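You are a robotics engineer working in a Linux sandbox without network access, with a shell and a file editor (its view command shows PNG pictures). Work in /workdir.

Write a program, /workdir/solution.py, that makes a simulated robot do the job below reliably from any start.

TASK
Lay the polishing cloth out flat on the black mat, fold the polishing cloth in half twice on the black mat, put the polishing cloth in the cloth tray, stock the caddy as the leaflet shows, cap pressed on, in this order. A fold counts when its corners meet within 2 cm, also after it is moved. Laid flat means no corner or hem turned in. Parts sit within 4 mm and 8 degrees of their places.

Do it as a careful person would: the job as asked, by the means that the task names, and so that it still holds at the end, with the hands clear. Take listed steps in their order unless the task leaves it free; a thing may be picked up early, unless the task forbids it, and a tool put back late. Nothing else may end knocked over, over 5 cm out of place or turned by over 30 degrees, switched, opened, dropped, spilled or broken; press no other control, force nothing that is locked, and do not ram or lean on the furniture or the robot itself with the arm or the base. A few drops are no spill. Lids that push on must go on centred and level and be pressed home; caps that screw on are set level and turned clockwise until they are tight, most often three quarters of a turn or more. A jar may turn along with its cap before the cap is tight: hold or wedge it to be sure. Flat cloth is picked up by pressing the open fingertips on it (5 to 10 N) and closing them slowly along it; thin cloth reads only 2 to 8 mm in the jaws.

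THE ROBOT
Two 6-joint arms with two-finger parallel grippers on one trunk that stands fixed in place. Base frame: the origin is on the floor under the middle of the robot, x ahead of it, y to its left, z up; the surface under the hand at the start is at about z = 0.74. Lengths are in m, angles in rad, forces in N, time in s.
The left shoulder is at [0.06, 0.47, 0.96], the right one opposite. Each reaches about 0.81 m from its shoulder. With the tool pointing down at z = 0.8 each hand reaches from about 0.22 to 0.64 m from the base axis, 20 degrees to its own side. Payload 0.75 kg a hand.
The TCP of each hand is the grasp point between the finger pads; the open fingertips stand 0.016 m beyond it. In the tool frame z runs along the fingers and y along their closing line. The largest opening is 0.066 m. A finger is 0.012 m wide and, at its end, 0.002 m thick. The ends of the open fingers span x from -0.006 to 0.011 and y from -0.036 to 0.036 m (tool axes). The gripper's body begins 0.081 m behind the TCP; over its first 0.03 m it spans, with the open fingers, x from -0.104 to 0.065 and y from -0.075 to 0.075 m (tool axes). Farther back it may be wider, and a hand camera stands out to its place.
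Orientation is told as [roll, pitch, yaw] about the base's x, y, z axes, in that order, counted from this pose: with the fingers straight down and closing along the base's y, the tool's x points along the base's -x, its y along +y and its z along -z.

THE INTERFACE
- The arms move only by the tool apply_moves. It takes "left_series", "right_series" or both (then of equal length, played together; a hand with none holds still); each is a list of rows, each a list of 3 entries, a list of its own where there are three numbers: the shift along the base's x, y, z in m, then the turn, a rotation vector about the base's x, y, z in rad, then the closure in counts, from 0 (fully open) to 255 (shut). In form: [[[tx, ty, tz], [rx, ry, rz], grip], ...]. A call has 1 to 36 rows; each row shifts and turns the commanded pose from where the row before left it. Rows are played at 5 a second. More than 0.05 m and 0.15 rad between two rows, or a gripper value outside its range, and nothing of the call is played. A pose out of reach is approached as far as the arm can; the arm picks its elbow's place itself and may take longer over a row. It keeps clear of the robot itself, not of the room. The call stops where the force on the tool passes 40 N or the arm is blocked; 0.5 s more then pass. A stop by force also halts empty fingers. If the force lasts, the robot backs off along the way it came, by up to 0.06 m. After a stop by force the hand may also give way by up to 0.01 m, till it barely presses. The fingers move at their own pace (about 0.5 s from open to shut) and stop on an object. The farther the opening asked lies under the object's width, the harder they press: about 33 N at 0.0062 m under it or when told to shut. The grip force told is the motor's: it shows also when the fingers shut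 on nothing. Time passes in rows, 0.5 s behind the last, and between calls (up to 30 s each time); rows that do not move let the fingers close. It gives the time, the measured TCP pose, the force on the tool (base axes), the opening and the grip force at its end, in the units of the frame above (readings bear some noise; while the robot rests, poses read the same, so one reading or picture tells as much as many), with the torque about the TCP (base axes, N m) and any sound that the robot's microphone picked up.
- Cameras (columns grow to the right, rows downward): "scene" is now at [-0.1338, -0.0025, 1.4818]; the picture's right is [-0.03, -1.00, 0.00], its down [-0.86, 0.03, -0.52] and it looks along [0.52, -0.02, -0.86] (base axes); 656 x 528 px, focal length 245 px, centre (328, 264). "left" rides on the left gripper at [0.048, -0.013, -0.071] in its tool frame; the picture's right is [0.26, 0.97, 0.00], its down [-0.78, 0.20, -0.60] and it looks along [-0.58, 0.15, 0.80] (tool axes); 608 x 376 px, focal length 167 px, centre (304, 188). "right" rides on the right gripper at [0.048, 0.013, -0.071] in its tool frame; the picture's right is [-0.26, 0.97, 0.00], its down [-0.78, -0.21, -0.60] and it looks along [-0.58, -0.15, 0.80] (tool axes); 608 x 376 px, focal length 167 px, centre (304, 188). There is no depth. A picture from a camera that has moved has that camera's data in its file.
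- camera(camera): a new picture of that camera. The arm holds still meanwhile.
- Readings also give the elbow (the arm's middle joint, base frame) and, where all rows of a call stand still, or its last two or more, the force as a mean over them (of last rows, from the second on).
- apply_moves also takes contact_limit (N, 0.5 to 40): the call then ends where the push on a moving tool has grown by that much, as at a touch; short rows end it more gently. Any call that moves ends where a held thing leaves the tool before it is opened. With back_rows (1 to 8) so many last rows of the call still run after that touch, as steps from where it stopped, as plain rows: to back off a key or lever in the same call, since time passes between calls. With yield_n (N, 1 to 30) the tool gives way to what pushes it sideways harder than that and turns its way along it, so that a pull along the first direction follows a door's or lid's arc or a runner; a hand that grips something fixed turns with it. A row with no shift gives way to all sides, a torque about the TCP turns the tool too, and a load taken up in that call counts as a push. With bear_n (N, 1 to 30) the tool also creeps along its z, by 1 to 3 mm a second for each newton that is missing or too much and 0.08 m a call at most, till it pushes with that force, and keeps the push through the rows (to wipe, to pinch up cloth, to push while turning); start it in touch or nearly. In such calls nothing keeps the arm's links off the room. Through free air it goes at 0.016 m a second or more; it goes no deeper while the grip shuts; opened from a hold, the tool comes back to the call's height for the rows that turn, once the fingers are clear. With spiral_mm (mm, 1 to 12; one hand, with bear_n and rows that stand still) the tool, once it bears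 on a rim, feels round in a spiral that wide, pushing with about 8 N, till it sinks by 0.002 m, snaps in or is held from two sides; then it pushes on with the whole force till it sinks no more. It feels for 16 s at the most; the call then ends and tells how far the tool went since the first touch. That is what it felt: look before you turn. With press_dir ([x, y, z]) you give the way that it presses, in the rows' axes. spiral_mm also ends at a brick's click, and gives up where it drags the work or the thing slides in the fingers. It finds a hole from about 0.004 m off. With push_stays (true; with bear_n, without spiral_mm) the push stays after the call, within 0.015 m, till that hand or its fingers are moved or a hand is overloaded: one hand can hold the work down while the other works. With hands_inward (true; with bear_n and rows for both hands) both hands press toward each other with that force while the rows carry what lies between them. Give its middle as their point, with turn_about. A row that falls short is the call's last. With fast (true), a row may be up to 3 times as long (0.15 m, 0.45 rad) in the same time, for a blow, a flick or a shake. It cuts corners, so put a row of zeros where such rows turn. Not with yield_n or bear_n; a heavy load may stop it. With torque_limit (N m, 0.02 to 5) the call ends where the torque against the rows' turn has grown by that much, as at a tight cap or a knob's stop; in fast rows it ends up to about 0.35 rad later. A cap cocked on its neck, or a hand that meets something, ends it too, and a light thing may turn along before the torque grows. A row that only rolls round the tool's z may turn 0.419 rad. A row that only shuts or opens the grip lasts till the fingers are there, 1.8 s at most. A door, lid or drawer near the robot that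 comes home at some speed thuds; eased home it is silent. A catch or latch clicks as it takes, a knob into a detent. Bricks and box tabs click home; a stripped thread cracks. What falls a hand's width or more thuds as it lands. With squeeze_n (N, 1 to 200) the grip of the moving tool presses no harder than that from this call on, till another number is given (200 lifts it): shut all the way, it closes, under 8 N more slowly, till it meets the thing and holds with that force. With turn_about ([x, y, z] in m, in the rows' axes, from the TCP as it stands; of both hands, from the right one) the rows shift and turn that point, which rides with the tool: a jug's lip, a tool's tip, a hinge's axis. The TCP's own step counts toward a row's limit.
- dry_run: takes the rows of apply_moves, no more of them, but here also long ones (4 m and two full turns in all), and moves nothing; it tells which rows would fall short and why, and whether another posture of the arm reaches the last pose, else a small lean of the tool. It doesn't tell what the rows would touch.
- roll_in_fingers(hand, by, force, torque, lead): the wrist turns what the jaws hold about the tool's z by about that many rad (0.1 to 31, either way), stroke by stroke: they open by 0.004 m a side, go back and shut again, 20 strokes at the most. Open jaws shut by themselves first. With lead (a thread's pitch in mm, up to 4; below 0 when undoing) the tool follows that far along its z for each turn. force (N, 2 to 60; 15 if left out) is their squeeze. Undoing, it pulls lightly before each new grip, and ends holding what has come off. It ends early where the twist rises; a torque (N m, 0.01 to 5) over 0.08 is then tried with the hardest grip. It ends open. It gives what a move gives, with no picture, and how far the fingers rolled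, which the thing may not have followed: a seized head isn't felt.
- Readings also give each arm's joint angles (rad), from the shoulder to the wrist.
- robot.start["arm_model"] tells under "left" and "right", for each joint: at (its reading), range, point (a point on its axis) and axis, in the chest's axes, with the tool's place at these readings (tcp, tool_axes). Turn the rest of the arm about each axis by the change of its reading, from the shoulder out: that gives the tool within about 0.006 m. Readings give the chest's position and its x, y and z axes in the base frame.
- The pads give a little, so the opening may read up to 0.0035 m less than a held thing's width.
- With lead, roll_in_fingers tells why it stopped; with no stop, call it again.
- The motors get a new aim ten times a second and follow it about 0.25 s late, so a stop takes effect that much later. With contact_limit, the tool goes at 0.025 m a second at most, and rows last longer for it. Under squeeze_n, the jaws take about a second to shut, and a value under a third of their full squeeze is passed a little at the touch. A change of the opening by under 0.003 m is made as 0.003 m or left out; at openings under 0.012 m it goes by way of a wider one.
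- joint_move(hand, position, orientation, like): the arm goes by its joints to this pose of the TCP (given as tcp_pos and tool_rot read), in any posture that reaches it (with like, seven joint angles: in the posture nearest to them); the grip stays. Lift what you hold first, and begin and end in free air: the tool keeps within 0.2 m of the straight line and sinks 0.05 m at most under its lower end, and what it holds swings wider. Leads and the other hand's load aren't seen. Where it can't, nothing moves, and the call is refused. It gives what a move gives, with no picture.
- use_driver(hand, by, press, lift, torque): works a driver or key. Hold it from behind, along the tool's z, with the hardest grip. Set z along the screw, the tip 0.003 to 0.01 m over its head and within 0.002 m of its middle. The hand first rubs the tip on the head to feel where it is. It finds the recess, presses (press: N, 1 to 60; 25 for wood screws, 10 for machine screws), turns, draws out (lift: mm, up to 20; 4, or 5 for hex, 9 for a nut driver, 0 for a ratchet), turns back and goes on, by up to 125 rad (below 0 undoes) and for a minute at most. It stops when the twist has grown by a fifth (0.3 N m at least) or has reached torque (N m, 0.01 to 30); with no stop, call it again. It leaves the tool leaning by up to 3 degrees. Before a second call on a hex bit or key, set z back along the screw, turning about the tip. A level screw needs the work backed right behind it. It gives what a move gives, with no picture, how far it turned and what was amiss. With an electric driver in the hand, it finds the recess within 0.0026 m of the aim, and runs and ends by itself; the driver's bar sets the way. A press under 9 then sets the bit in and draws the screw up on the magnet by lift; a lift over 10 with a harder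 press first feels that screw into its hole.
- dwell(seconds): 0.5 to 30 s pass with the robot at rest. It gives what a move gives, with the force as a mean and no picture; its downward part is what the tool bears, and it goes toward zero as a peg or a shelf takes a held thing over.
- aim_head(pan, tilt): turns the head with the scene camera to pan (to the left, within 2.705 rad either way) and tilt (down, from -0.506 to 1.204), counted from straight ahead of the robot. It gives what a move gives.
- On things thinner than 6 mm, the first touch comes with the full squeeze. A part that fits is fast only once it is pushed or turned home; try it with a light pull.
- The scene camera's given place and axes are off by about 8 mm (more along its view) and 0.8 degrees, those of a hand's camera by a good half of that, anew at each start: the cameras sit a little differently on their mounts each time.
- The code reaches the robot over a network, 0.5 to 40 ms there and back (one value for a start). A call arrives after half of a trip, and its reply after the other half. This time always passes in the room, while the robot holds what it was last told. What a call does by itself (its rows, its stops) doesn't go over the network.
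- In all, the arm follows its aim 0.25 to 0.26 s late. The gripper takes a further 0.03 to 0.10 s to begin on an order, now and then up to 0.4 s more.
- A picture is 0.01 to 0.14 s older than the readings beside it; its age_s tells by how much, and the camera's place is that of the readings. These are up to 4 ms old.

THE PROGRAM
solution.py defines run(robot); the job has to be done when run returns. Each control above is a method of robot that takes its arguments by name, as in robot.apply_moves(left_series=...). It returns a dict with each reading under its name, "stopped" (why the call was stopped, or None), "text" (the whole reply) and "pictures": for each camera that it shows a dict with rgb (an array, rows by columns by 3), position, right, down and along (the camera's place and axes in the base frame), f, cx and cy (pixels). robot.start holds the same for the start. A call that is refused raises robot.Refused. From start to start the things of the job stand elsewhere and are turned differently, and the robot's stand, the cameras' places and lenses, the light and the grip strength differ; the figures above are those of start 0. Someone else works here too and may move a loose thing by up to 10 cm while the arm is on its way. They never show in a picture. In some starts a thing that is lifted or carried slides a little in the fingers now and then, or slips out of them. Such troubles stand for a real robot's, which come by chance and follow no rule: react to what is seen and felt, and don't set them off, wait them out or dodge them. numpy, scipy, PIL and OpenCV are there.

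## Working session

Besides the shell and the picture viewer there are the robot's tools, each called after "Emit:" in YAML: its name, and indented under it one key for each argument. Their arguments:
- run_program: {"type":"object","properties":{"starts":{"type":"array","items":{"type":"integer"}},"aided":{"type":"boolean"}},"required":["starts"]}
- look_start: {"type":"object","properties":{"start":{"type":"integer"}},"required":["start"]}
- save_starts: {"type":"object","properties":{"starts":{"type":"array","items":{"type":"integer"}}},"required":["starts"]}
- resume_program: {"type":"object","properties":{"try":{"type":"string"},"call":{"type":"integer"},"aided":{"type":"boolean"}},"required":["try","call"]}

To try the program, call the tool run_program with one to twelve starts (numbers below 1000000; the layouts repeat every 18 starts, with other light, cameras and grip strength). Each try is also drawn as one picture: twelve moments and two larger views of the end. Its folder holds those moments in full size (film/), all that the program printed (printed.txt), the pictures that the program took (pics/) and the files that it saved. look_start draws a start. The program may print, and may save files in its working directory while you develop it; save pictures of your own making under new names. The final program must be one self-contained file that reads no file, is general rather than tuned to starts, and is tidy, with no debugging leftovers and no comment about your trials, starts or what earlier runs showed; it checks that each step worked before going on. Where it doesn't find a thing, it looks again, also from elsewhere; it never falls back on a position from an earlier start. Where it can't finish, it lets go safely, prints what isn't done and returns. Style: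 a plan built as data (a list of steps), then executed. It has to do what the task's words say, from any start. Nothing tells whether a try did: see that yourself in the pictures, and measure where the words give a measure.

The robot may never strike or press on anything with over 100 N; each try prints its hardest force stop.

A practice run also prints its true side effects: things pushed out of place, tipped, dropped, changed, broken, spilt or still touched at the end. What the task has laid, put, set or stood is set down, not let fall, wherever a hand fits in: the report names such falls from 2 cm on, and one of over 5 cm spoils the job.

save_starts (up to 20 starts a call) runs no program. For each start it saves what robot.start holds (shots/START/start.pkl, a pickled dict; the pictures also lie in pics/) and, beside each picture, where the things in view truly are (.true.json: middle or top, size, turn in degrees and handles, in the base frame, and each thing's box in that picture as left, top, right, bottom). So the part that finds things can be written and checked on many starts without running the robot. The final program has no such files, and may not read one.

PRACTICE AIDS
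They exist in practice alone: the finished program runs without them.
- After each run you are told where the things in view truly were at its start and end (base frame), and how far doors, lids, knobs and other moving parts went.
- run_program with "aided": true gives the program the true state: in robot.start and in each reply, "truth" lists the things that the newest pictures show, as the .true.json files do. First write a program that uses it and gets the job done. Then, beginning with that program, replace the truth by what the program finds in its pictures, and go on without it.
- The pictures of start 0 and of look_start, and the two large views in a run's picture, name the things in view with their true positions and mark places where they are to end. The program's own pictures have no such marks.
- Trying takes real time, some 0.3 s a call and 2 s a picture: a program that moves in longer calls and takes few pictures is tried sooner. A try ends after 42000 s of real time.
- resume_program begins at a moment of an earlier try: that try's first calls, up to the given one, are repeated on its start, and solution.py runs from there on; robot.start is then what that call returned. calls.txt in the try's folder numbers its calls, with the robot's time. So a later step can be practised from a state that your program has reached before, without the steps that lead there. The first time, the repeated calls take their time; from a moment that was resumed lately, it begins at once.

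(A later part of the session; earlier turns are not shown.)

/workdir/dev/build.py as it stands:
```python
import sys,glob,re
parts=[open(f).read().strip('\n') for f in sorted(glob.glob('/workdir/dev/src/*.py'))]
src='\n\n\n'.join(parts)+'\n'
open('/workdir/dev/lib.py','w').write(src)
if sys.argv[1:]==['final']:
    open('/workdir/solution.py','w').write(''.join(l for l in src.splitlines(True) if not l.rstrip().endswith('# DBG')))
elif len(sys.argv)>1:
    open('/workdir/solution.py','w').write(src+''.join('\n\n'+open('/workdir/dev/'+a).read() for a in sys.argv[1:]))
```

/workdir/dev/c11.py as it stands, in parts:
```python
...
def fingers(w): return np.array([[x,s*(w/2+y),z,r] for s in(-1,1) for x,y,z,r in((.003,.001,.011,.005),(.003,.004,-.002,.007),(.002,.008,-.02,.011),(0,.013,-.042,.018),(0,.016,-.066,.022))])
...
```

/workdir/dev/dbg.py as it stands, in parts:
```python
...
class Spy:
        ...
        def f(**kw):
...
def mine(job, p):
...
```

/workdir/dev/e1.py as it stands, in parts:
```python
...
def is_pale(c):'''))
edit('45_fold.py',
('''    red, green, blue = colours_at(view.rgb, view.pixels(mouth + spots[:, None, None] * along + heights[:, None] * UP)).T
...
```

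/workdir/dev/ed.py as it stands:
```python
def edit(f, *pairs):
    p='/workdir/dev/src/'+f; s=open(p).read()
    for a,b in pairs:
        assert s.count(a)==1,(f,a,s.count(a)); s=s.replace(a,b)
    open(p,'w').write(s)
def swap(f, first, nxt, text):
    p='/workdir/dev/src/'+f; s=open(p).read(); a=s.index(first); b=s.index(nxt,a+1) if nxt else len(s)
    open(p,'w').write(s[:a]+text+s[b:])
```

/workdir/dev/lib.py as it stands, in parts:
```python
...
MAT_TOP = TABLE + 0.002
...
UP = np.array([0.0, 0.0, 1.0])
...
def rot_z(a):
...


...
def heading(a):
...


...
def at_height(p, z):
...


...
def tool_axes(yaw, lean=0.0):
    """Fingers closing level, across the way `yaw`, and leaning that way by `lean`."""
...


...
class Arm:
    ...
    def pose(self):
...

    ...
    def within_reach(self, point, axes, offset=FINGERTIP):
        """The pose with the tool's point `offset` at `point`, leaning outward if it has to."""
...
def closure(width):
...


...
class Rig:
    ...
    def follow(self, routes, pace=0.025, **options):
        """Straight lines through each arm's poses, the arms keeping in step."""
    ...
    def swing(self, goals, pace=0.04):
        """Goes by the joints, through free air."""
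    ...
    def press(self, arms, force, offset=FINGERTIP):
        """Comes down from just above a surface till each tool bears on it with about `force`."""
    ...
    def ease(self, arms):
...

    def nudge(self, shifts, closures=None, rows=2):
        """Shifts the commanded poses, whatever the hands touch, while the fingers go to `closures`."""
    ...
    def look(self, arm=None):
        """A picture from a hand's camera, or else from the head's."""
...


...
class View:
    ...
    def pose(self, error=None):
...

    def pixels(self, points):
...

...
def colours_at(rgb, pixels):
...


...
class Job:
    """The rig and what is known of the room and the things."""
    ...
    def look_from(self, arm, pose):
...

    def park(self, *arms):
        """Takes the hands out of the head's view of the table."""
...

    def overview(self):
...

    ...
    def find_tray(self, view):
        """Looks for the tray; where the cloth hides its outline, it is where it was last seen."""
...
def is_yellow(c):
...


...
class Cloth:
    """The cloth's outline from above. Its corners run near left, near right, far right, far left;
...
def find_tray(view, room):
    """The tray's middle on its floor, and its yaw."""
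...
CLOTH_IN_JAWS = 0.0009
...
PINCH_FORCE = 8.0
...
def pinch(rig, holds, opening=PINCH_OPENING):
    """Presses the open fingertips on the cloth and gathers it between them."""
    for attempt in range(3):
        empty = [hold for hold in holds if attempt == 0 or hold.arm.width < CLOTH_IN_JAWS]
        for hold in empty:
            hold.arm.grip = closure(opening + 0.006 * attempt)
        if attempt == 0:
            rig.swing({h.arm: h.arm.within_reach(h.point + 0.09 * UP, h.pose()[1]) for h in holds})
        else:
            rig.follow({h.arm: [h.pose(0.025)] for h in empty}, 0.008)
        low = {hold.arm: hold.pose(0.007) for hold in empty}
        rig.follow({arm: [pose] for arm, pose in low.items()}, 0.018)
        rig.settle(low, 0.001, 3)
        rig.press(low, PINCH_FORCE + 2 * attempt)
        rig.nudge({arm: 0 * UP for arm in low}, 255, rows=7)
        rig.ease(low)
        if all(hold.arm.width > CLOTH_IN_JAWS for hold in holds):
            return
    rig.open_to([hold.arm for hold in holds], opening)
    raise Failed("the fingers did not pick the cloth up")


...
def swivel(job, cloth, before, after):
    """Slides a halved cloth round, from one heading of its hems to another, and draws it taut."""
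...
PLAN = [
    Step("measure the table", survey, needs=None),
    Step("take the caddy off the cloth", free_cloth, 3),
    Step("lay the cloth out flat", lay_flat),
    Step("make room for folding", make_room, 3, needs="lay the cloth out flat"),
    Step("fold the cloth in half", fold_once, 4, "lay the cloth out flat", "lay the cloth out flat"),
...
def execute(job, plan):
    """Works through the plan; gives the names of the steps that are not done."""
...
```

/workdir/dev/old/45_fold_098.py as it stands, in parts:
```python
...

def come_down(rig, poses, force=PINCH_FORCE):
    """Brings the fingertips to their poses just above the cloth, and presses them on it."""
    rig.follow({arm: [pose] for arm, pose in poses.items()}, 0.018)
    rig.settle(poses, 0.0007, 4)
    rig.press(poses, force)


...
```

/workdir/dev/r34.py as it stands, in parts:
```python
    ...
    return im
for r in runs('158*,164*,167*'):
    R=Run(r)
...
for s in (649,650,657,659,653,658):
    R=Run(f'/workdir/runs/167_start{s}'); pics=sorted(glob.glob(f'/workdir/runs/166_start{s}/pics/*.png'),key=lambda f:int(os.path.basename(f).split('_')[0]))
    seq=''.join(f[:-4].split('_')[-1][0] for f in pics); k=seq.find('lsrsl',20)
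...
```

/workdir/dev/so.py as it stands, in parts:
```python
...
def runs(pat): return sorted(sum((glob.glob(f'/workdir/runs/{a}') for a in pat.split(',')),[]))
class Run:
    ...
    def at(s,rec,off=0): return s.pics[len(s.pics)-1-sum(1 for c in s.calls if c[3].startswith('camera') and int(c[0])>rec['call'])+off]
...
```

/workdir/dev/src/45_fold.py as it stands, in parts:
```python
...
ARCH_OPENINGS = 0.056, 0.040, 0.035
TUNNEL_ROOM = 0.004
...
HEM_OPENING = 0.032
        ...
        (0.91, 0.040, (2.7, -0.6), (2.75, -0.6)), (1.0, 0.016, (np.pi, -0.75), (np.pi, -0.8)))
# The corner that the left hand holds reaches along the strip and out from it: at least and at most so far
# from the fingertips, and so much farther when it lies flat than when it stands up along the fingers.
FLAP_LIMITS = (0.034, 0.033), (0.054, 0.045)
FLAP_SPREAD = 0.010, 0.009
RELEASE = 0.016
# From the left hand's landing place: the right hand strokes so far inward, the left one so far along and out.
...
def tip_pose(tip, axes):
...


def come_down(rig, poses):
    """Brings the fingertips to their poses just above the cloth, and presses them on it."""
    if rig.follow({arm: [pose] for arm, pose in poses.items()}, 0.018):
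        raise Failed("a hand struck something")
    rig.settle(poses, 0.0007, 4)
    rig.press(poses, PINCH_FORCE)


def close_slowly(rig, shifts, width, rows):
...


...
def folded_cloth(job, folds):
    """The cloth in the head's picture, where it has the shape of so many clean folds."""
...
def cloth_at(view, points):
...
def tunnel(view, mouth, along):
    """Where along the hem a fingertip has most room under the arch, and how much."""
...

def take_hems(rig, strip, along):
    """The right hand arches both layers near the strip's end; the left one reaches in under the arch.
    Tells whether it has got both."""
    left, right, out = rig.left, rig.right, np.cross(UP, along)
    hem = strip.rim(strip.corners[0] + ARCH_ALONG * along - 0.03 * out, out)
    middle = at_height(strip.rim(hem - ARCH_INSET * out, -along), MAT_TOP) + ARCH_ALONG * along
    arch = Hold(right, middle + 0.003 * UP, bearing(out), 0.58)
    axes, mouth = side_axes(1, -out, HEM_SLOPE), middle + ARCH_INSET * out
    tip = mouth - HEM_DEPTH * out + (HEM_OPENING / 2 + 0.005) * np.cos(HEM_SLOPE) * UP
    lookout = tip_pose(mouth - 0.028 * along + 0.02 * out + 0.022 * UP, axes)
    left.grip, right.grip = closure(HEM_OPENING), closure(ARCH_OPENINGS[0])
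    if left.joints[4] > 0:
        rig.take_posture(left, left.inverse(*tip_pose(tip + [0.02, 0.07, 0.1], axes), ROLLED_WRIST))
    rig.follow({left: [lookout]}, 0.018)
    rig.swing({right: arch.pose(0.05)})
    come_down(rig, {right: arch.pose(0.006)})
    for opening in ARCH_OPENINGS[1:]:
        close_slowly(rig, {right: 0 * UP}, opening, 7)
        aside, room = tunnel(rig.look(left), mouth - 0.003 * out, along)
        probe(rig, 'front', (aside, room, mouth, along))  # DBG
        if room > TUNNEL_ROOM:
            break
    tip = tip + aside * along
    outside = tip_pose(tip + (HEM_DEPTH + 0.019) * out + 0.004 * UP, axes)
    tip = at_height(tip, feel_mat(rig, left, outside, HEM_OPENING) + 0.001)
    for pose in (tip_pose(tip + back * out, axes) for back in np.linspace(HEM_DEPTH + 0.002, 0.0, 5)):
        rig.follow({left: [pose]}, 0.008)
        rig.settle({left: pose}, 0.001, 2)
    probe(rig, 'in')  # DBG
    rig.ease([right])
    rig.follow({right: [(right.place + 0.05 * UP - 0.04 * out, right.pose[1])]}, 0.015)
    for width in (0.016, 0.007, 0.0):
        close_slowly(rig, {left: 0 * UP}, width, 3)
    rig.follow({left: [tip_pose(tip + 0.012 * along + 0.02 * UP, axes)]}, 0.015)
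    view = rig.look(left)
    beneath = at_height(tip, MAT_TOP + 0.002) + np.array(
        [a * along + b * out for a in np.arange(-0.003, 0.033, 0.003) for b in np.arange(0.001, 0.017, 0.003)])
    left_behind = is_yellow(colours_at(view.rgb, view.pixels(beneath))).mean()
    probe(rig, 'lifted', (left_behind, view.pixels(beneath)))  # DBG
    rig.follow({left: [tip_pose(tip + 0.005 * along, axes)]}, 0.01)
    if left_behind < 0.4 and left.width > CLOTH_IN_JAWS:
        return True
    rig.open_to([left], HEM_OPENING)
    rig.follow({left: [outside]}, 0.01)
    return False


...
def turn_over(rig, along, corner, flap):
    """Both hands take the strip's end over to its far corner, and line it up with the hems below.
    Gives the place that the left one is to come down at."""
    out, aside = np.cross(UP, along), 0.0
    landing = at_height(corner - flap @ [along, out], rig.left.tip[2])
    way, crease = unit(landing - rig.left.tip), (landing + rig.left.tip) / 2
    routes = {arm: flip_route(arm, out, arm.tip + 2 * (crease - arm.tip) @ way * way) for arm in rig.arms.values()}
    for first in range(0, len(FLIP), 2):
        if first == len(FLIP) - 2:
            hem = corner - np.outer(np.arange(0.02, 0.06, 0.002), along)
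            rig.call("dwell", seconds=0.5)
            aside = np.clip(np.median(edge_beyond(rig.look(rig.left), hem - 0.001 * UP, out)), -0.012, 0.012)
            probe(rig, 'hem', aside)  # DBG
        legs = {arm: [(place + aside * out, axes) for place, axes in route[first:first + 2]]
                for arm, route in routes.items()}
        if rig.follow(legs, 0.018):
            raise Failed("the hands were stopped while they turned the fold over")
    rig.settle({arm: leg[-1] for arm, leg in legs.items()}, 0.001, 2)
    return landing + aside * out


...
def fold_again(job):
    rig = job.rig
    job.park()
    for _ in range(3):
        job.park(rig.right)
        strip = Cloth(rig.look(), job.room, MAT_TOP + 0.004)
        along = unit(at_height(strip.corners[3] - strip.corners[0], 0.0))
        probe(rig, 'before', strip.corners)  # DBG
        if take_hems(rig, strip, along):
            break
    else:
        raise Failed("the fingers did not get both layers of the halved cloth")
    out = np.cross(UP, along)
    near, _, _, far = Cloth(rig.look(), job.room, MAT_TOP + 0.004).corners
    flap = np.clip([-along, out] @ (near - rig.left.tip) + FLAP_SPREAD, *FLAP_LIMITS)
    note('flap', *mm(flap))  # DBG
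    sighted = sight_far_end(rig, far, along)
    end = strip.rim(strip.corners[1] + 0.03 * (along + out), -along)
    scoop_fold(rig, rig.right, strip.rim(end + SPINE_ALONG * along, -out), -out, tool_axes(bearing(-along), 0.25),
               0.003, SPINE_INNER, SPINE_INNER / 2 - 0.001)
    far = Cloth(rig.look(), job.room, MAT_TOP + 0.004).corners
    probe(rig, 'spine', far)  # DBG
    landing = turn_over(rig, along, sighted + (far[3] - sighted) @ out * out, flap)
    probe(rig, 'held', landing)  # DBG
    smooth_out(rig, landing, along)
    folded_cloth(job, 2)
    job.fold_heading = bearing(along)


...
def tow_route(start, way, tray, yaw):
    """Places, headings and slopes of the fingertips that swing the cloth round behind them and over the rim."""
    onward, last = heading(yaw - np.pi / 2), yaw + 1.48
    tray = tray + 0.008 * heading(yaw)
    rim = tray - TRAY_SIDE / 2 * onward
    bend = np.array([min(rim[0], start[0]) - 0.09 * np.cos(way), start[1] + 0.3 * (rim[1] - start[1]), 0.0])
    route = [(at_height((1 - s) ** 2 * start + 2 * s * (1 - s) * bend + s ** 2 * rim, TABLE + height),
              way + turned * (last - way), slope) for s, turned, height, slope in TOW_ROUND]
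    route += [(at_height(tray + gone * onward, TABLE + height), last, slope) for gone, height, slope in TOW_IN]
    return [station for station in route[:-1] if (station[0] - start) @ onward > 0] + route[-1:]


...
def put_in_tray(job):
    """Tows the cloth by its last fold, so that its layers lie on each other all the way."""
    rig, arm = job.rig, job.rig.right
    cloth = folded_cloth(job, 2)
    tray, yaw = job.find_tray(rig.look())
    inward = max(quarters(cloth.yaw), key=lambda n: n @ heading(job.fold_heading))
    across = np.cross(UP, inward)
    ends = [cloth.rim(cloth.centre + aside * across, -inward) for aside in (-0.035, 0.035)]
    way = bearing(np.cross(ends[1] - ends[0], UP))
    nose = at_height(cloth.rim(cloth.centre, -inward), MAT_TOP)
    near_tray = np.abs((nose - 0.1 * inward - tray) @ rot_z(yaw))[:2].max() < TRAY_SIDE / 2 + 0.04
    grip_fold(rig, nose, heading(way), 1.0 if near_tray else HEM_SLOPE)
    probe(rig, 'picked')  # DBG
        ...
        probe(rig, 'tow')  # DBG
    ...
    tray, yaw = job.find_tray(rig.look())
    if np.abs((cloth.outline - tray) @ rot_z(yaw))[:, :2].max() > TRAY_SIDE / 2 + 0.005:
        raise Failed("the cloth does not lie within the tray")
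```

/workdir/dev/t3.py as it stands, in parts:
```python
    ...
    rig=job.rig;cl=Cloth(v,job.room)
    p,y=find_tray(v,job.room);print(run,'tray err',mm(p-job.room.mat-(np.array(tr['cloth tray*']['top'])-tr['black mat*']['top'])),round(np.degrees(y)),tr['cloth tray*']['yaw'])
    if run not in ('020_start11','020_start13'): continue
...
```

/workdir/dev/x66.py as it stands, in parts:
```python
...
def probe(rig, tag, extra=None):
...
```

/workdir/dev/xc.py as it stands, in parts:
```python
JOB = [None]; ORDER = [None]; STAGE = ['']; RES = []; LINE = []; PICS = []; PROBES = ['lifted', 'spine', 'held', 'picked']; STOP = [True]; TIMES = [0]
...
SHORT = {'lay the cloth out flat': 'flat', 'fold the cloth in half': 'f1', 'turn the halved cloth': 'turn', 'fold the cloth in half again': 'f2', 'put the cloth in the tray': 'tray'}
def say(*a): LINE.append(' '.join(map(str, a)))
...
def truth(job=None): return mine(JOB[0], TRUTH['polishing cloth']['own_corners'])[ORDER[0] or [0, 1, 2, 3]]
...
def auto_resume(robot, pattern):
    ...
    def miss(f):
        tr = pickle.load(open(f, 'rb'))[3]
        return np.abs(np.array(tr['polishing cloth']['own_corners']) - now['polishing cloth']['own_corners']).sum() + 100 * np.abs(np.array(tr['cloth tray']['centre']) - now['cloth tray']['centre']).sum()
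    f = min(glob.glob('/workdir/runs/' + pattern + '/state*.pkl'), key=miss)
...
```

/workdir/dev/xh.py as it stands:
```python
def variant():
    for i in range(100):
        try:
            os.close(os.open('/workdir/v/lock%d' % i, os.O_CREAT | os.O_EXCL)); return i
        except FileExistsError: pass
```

View /workdir/v/a.png

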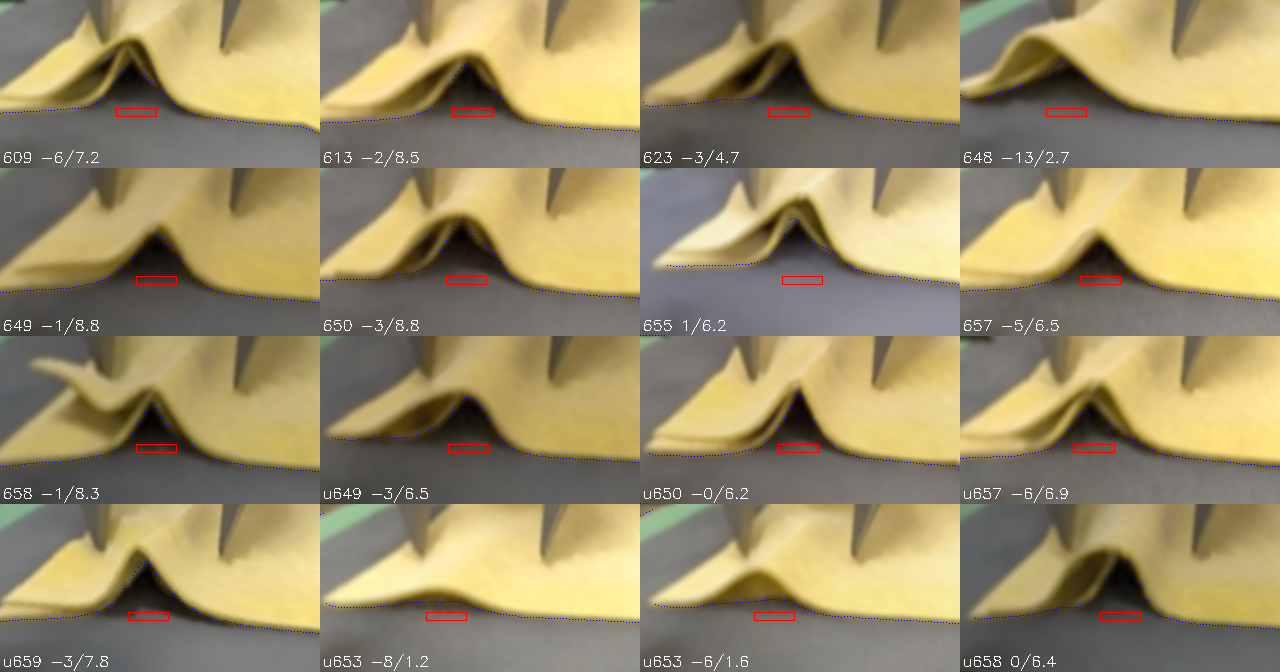

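```bash
cd /workdir/dev; cat > e2.py <<'EOF'
from ed import *
edit('45_fold.py',
('''# The corner that the left hand holds reaches along the strip and out from it: at least and at most so far
# from the fingertips, and so much farther when it lies flat than when it stands up along the fingers.
FLAP_LIMITS = (0.034, 0.033), (0.054, 0.045)
FLAP_SPREAD = 0.010, 0.009
''','''# How far the corner that the left hand holds reaches from the fingertips: along the strip, as it is seen
# in the jaws and as it then comes to lie; and out from the strip.
FLAP_ALONG = (0.019, 0.045), (0.0375, 0.053)
FLAP_OUT = 0.035
'''),
('def come_down(rig, poses):','def come_down(rig, poses, force=PINCH_FORCE):'),
('    rig.press(poses, PINCH_FORCE)\n','    rig.press(poses, force)\n'),
('def take_hems(rig, strip, along):','''def raise_arch(rig, arch, mouth, along, force):
    """The right hand gathers the cloth till the left one sees under both layers.
    Gives the arch's place along the hem, or None where it does not rise."""
    right = rig.right
    right.grip = closure(ARCH_OPENINGS[0])
    rig.swing({right: arch.pose(0.05)})
    come_down(rig, {right: arch.pose(0.006)}, force)
    for opening in ARCH_OPENINGS[1:]:
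        close_slowly(rig, {right: 0 * UP}, opening, 7)
        aside, room = tunnel(rig.look(rig.left), mouth - 0.003 * np.cross(UP, along), along)
        probe(rig, 'front', (aside, room, mouth, along))  # DBG
        if room > TUNNEL_ROOM:
            return aside
    rig.nudge({right: 0 * UP}, closure(ARCH_OPENINGS[0]), 7)
    rig.ease([right])
    return None


def holds_both_layers(rig, tip, axes, along):
    """Raises the left hand a little: it must hold cloth, and the mat under it must be bare."""
    left, out = rig.left, np.cross(UP, along)
    beneath = at_height(tip, MAT_TOP + 0.002) + np.array(
        [a * along + b * out for a in np.linspace(-0.003, 0.009, 6) for b in np.linspace(-0.012, 0.004, 6)])
    rig.follow({left: [tip_pose(tip + 0.012 * along + 0.02 * UP, axes)]}, 0.015)
    left_behind = cloth_at(rig.look(left), beneath).mean()
    probe(rig, 'lifted', (left_behind,))  # DBG
    return left_behind < 0.3 and left.width > CLOTH_IN_JAWS


def take_hems(rig, strip, along, force):'''),
('    left.grip, right.grip = closure(HEM_OPENING), closure(ARCH_OPENINGS[0])\n','    left.grip = closure(HEM_OPENING)\n'),
('''    rig.swing({right: arch.pose(0.05)})
    come_down(rig, {right: arch.pose(0.006)})
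    for opening in ARCH_OPENINGS[1:]:
        close_slowly(rig, {right: 0 * UP}, opening, 7)
        aside, room = tunnel(rig.look(left), mouth - 0.003 * out, along)
        probe(rig, 'front', (aside, room, mouth, along))  # DBG
        if room > TUNNEL_ROOM:
            break
''','''    aside = raise_arch(rig, arch, mouth, along, force)
    if aside is None:
        return False
'''),
('''    rig.follow({left: [tip_pose(tip + 0.012 * along + 0.02 * UP, axes)]}, 0.015)
    view = rig.look(left)
    beneath = at_height(tip, MAT_TOP + 0.002) + np.array(
        [a * along + b * out for a in np.arange(-0.003, 0.033, 0.003) for b in np.arange(0.001, 0.017, 0.003)])
    left_behind = is_yellow(colours_at(view.rgb, view.pixels(beneath))).mean()
    probe(rig, 'lifted', (left_behind, view.pixels(beneath)))  # DBG
    rig.follow({left: [tip_pose(tip + 0.005 * along, axes)]}, 0.01)
    if left_behind < 0.4 and left.width > CLOTH_IN_JAWS:
        return True
''','''    if holds_both_layers(rig, tip, axes, along):
        rig.follow({left: [tip_pose(tip + 0.005 * along, axes)]}, 0.01)
        return True
    rig.follow({left: [tip_pose(tip - 0.004 * along, axes)]}, 0.01)
'''),
('''    job.park()
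    for _ in range(3):
        job.park(rig.right)
        strip = Cloth(rig.look(), job.room, MAT_TOP + 0.004)
''','''    for attempt in range(3):
        strip = folded_cloth(job, 1)
        if attempt:
            swivel(job, strip, strip.yaw + np.pi / 2, np.pi / 2)
            strip = folded_cloth(job, 1)
'''),
('if take_hems(rig, strip, along):','if take_hems(rig, strip, along, PINCH_FORCE + 2 * attempt):'),
('np.clip([-along, out] @ (near - rig.left.tip) + FLAP_SPREAD, *FLAP_LIMITS)','np.array([np.interp((rig.left.tip - near) @ along, *FLAP_ALONG), FLAP_OUT])'),
(', -0.012, 0.012)\n            probe(rig, \'hem\'',', -0.008, 0.008)\n            probe(rig, \'hem\''))
EOF
PYTHONPATH=. python3 e2.py; cd ..; python3 dev/build.py dbg.py xh.py xc.py x66.py; cd dev
cat > r37.py <<'EOF'
from so import *
np.set_printoptions(precision=0)
def show(R,f,name):
    v=R.view(f); c=Cloth(v,R.room,MAT_TOP+.008)
    try: t,yaw=find_tray(v,R.room)
    except Failed: print(name,'no tray'); return
    o=((c.outline-t)@rot_z(yaw))[:,:2]*1e3; tr=R.truth['cloth tray']; print(name,o.min(0),o.max(0),'tray err',(t-R.mine(tr['centre']))[:2]*1e3,end=' | ')
for r in runs('164*,167*'):
    R=Run(r); e=[x for x in R.res if x['stage']=='tray' and x['tag']=='end']
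    if e: show(R,R.at(e[-1]),R.name[-3:])
for s in (649,650,657,659,653,658):
    R=Run(f'/workdir/runs/167_start{s}'); pics=sorted(glob.glob(f'/workdir/runs/166_start{s}/pics/*.png'),key=lambda f:int(os.path.basename(f).split('_')[0]))
    seq=''.join(f[:-4].split('_')[-1][0] for f in pics); k=seq.find('lsrsl',20); show(R,pics[k+9],'u%d'%s)
print(R.truth['cloth tray'])
EOF
python3 r37.py
```

```text
609 [-72. -95.] [90. 75.] tray err [-1.  4.] | 610 [-73. -87.] [92. 82.] tray err [-1.  3.] | 612 [-66. -84.] [106.  84.] tray err [-1.  2.] | 613 [-72. -91.] [90. 71.] tray err [-0.  3.] | 614 [-72. -84.] [92. 78.] tray err [-1.  5.] | 615 [-78. -77.] [92. 83.] tray err [0. 2.] | 616 [-76. -85.] [87. 75.] tray err [-2.  2.] | 622 [-66. -84.] [92. 75.] tray err [-4.  3.] | 623 [-71. -88.] [93. 80.] tray err [-0.  4.] | 625 [-68. -93.] [101.  75.] tray err [-4.  2.] | 629 [-81. -78.] [94. 82.] tray err [-6.  2.] | 648 [-65. -83.] [104.  77.] tray err [-1.  3.] | 649 [-67. -89.] [103.  80.] tray err [-3.  4.] | 650 [-73. -88.] [100.  75.] tray err [-5.  5.] | 655 [-67. -96.] [109.  67.] tray err [-1.  3.] | 657 [-74. -83.] [92. 77.] tray err [-1.  2.] | 658 [-63. -86.] [105.  79.] tray err [-1.  2.] | u649 [-71. -82.] [96. 78.] tray err [-3.  4.] | u650 [-58. -82.] [118.  87.] tray err [-5.  4.] | u657 [-71. -80.] [92. 81.] tray err [-0.  2.] | u659 [-71. -93.] [97. 76.] tray err [-2.  4.] | u653 [-70. -89.] [101.  71.] tray err [-0.  3.] | u658 [-68. -82.] [100.  74.] tray err [-2.  2.] | {'name': 'cloth tray', 'centre': [0.408, -0.408, 0.752], 'size': [0.22, 0.22, 0.024], 'yaw': -95.0, 'tilt': 0, 'foot_top_z': [0.74, 0.764]}
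```

```bash
cd /workdir/dev; cat > e3.py <<'EOF'
from ed import *
edit('45_fold.py',('    tray = tray + 0.008 * heading(yaw)\n',''),('TRAY_SIDE / 2 + 0.005:','TRAY_SIDE / 2 + 0.012:'))
EOF
PYTHONPATH=. python3 e3.py; cat > x67.py <<'EOF'
def keep(tag, v):
    pickle.dump(dict(rgb=v.rgb, place=v.place, axes=v.axes, f=v.f, centre=v.centre, c=truth(), L=JOB[0].rig.left.pose, R=JOB[0].rig.right.pose), open('view_%s.pkl' % tag, 'wb'))
def inspect(job, tag):
    L = job.rig.left; c = at_height(Cloth(job.overview(), job.room, MAT_TOP + 0.006).corners[3], MAT_TOP); L.grip = 0
    try: keep(tag, job.look_from(L, L.within_reach(c + [0.0, -0.01, 0.035], tool_axes(-1.57, 0.5))))
    except Failed: say('no view')
_stage_end, _tunnel, _feel = stage_end, tunnel, feel_mat
def stage_end(job, step, trouble=None):
    if SHORT.get(step.name) == 'f2': inspect(job, 'f2_0')
    _stage_end(job, step, trouble)
FORCE = {'tunnel': 0, 'high': 0}
def tunnel(*a):
    FORCE['tunnel'] -= 1
    return (0.0, 0.0) if FORCE['tunnel'] >= 0 else _tunnel(*a)
def feel_mat(*a):
    FORCE['high'] -= 1
    return _feel(*a) + 0.007 * (FORCE['high'] >= 0)
VARS = [{'tunnel': 2}, {'high': 1}, {}, {}]
def main(robot):
    V = variant() % len(VARS); FORCE.update(VARS[V]); say('V%d' % V); STOP[0] = True
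    try:
        job = JOB[0] = Job(Spy(robot)); undone = execute(job, PLAN[:8]); say(undone)
    except SystemError: pass
    finally: print(' | '.join(LINE))
EOF
cd ..; rm -f v/lock*; python3 dev/build.py dbg.py xh.py xc.py x67.py; df -h /workdir | tail -1
```

```text
/dev/vda        252G  5.4G   76G   7% /
```

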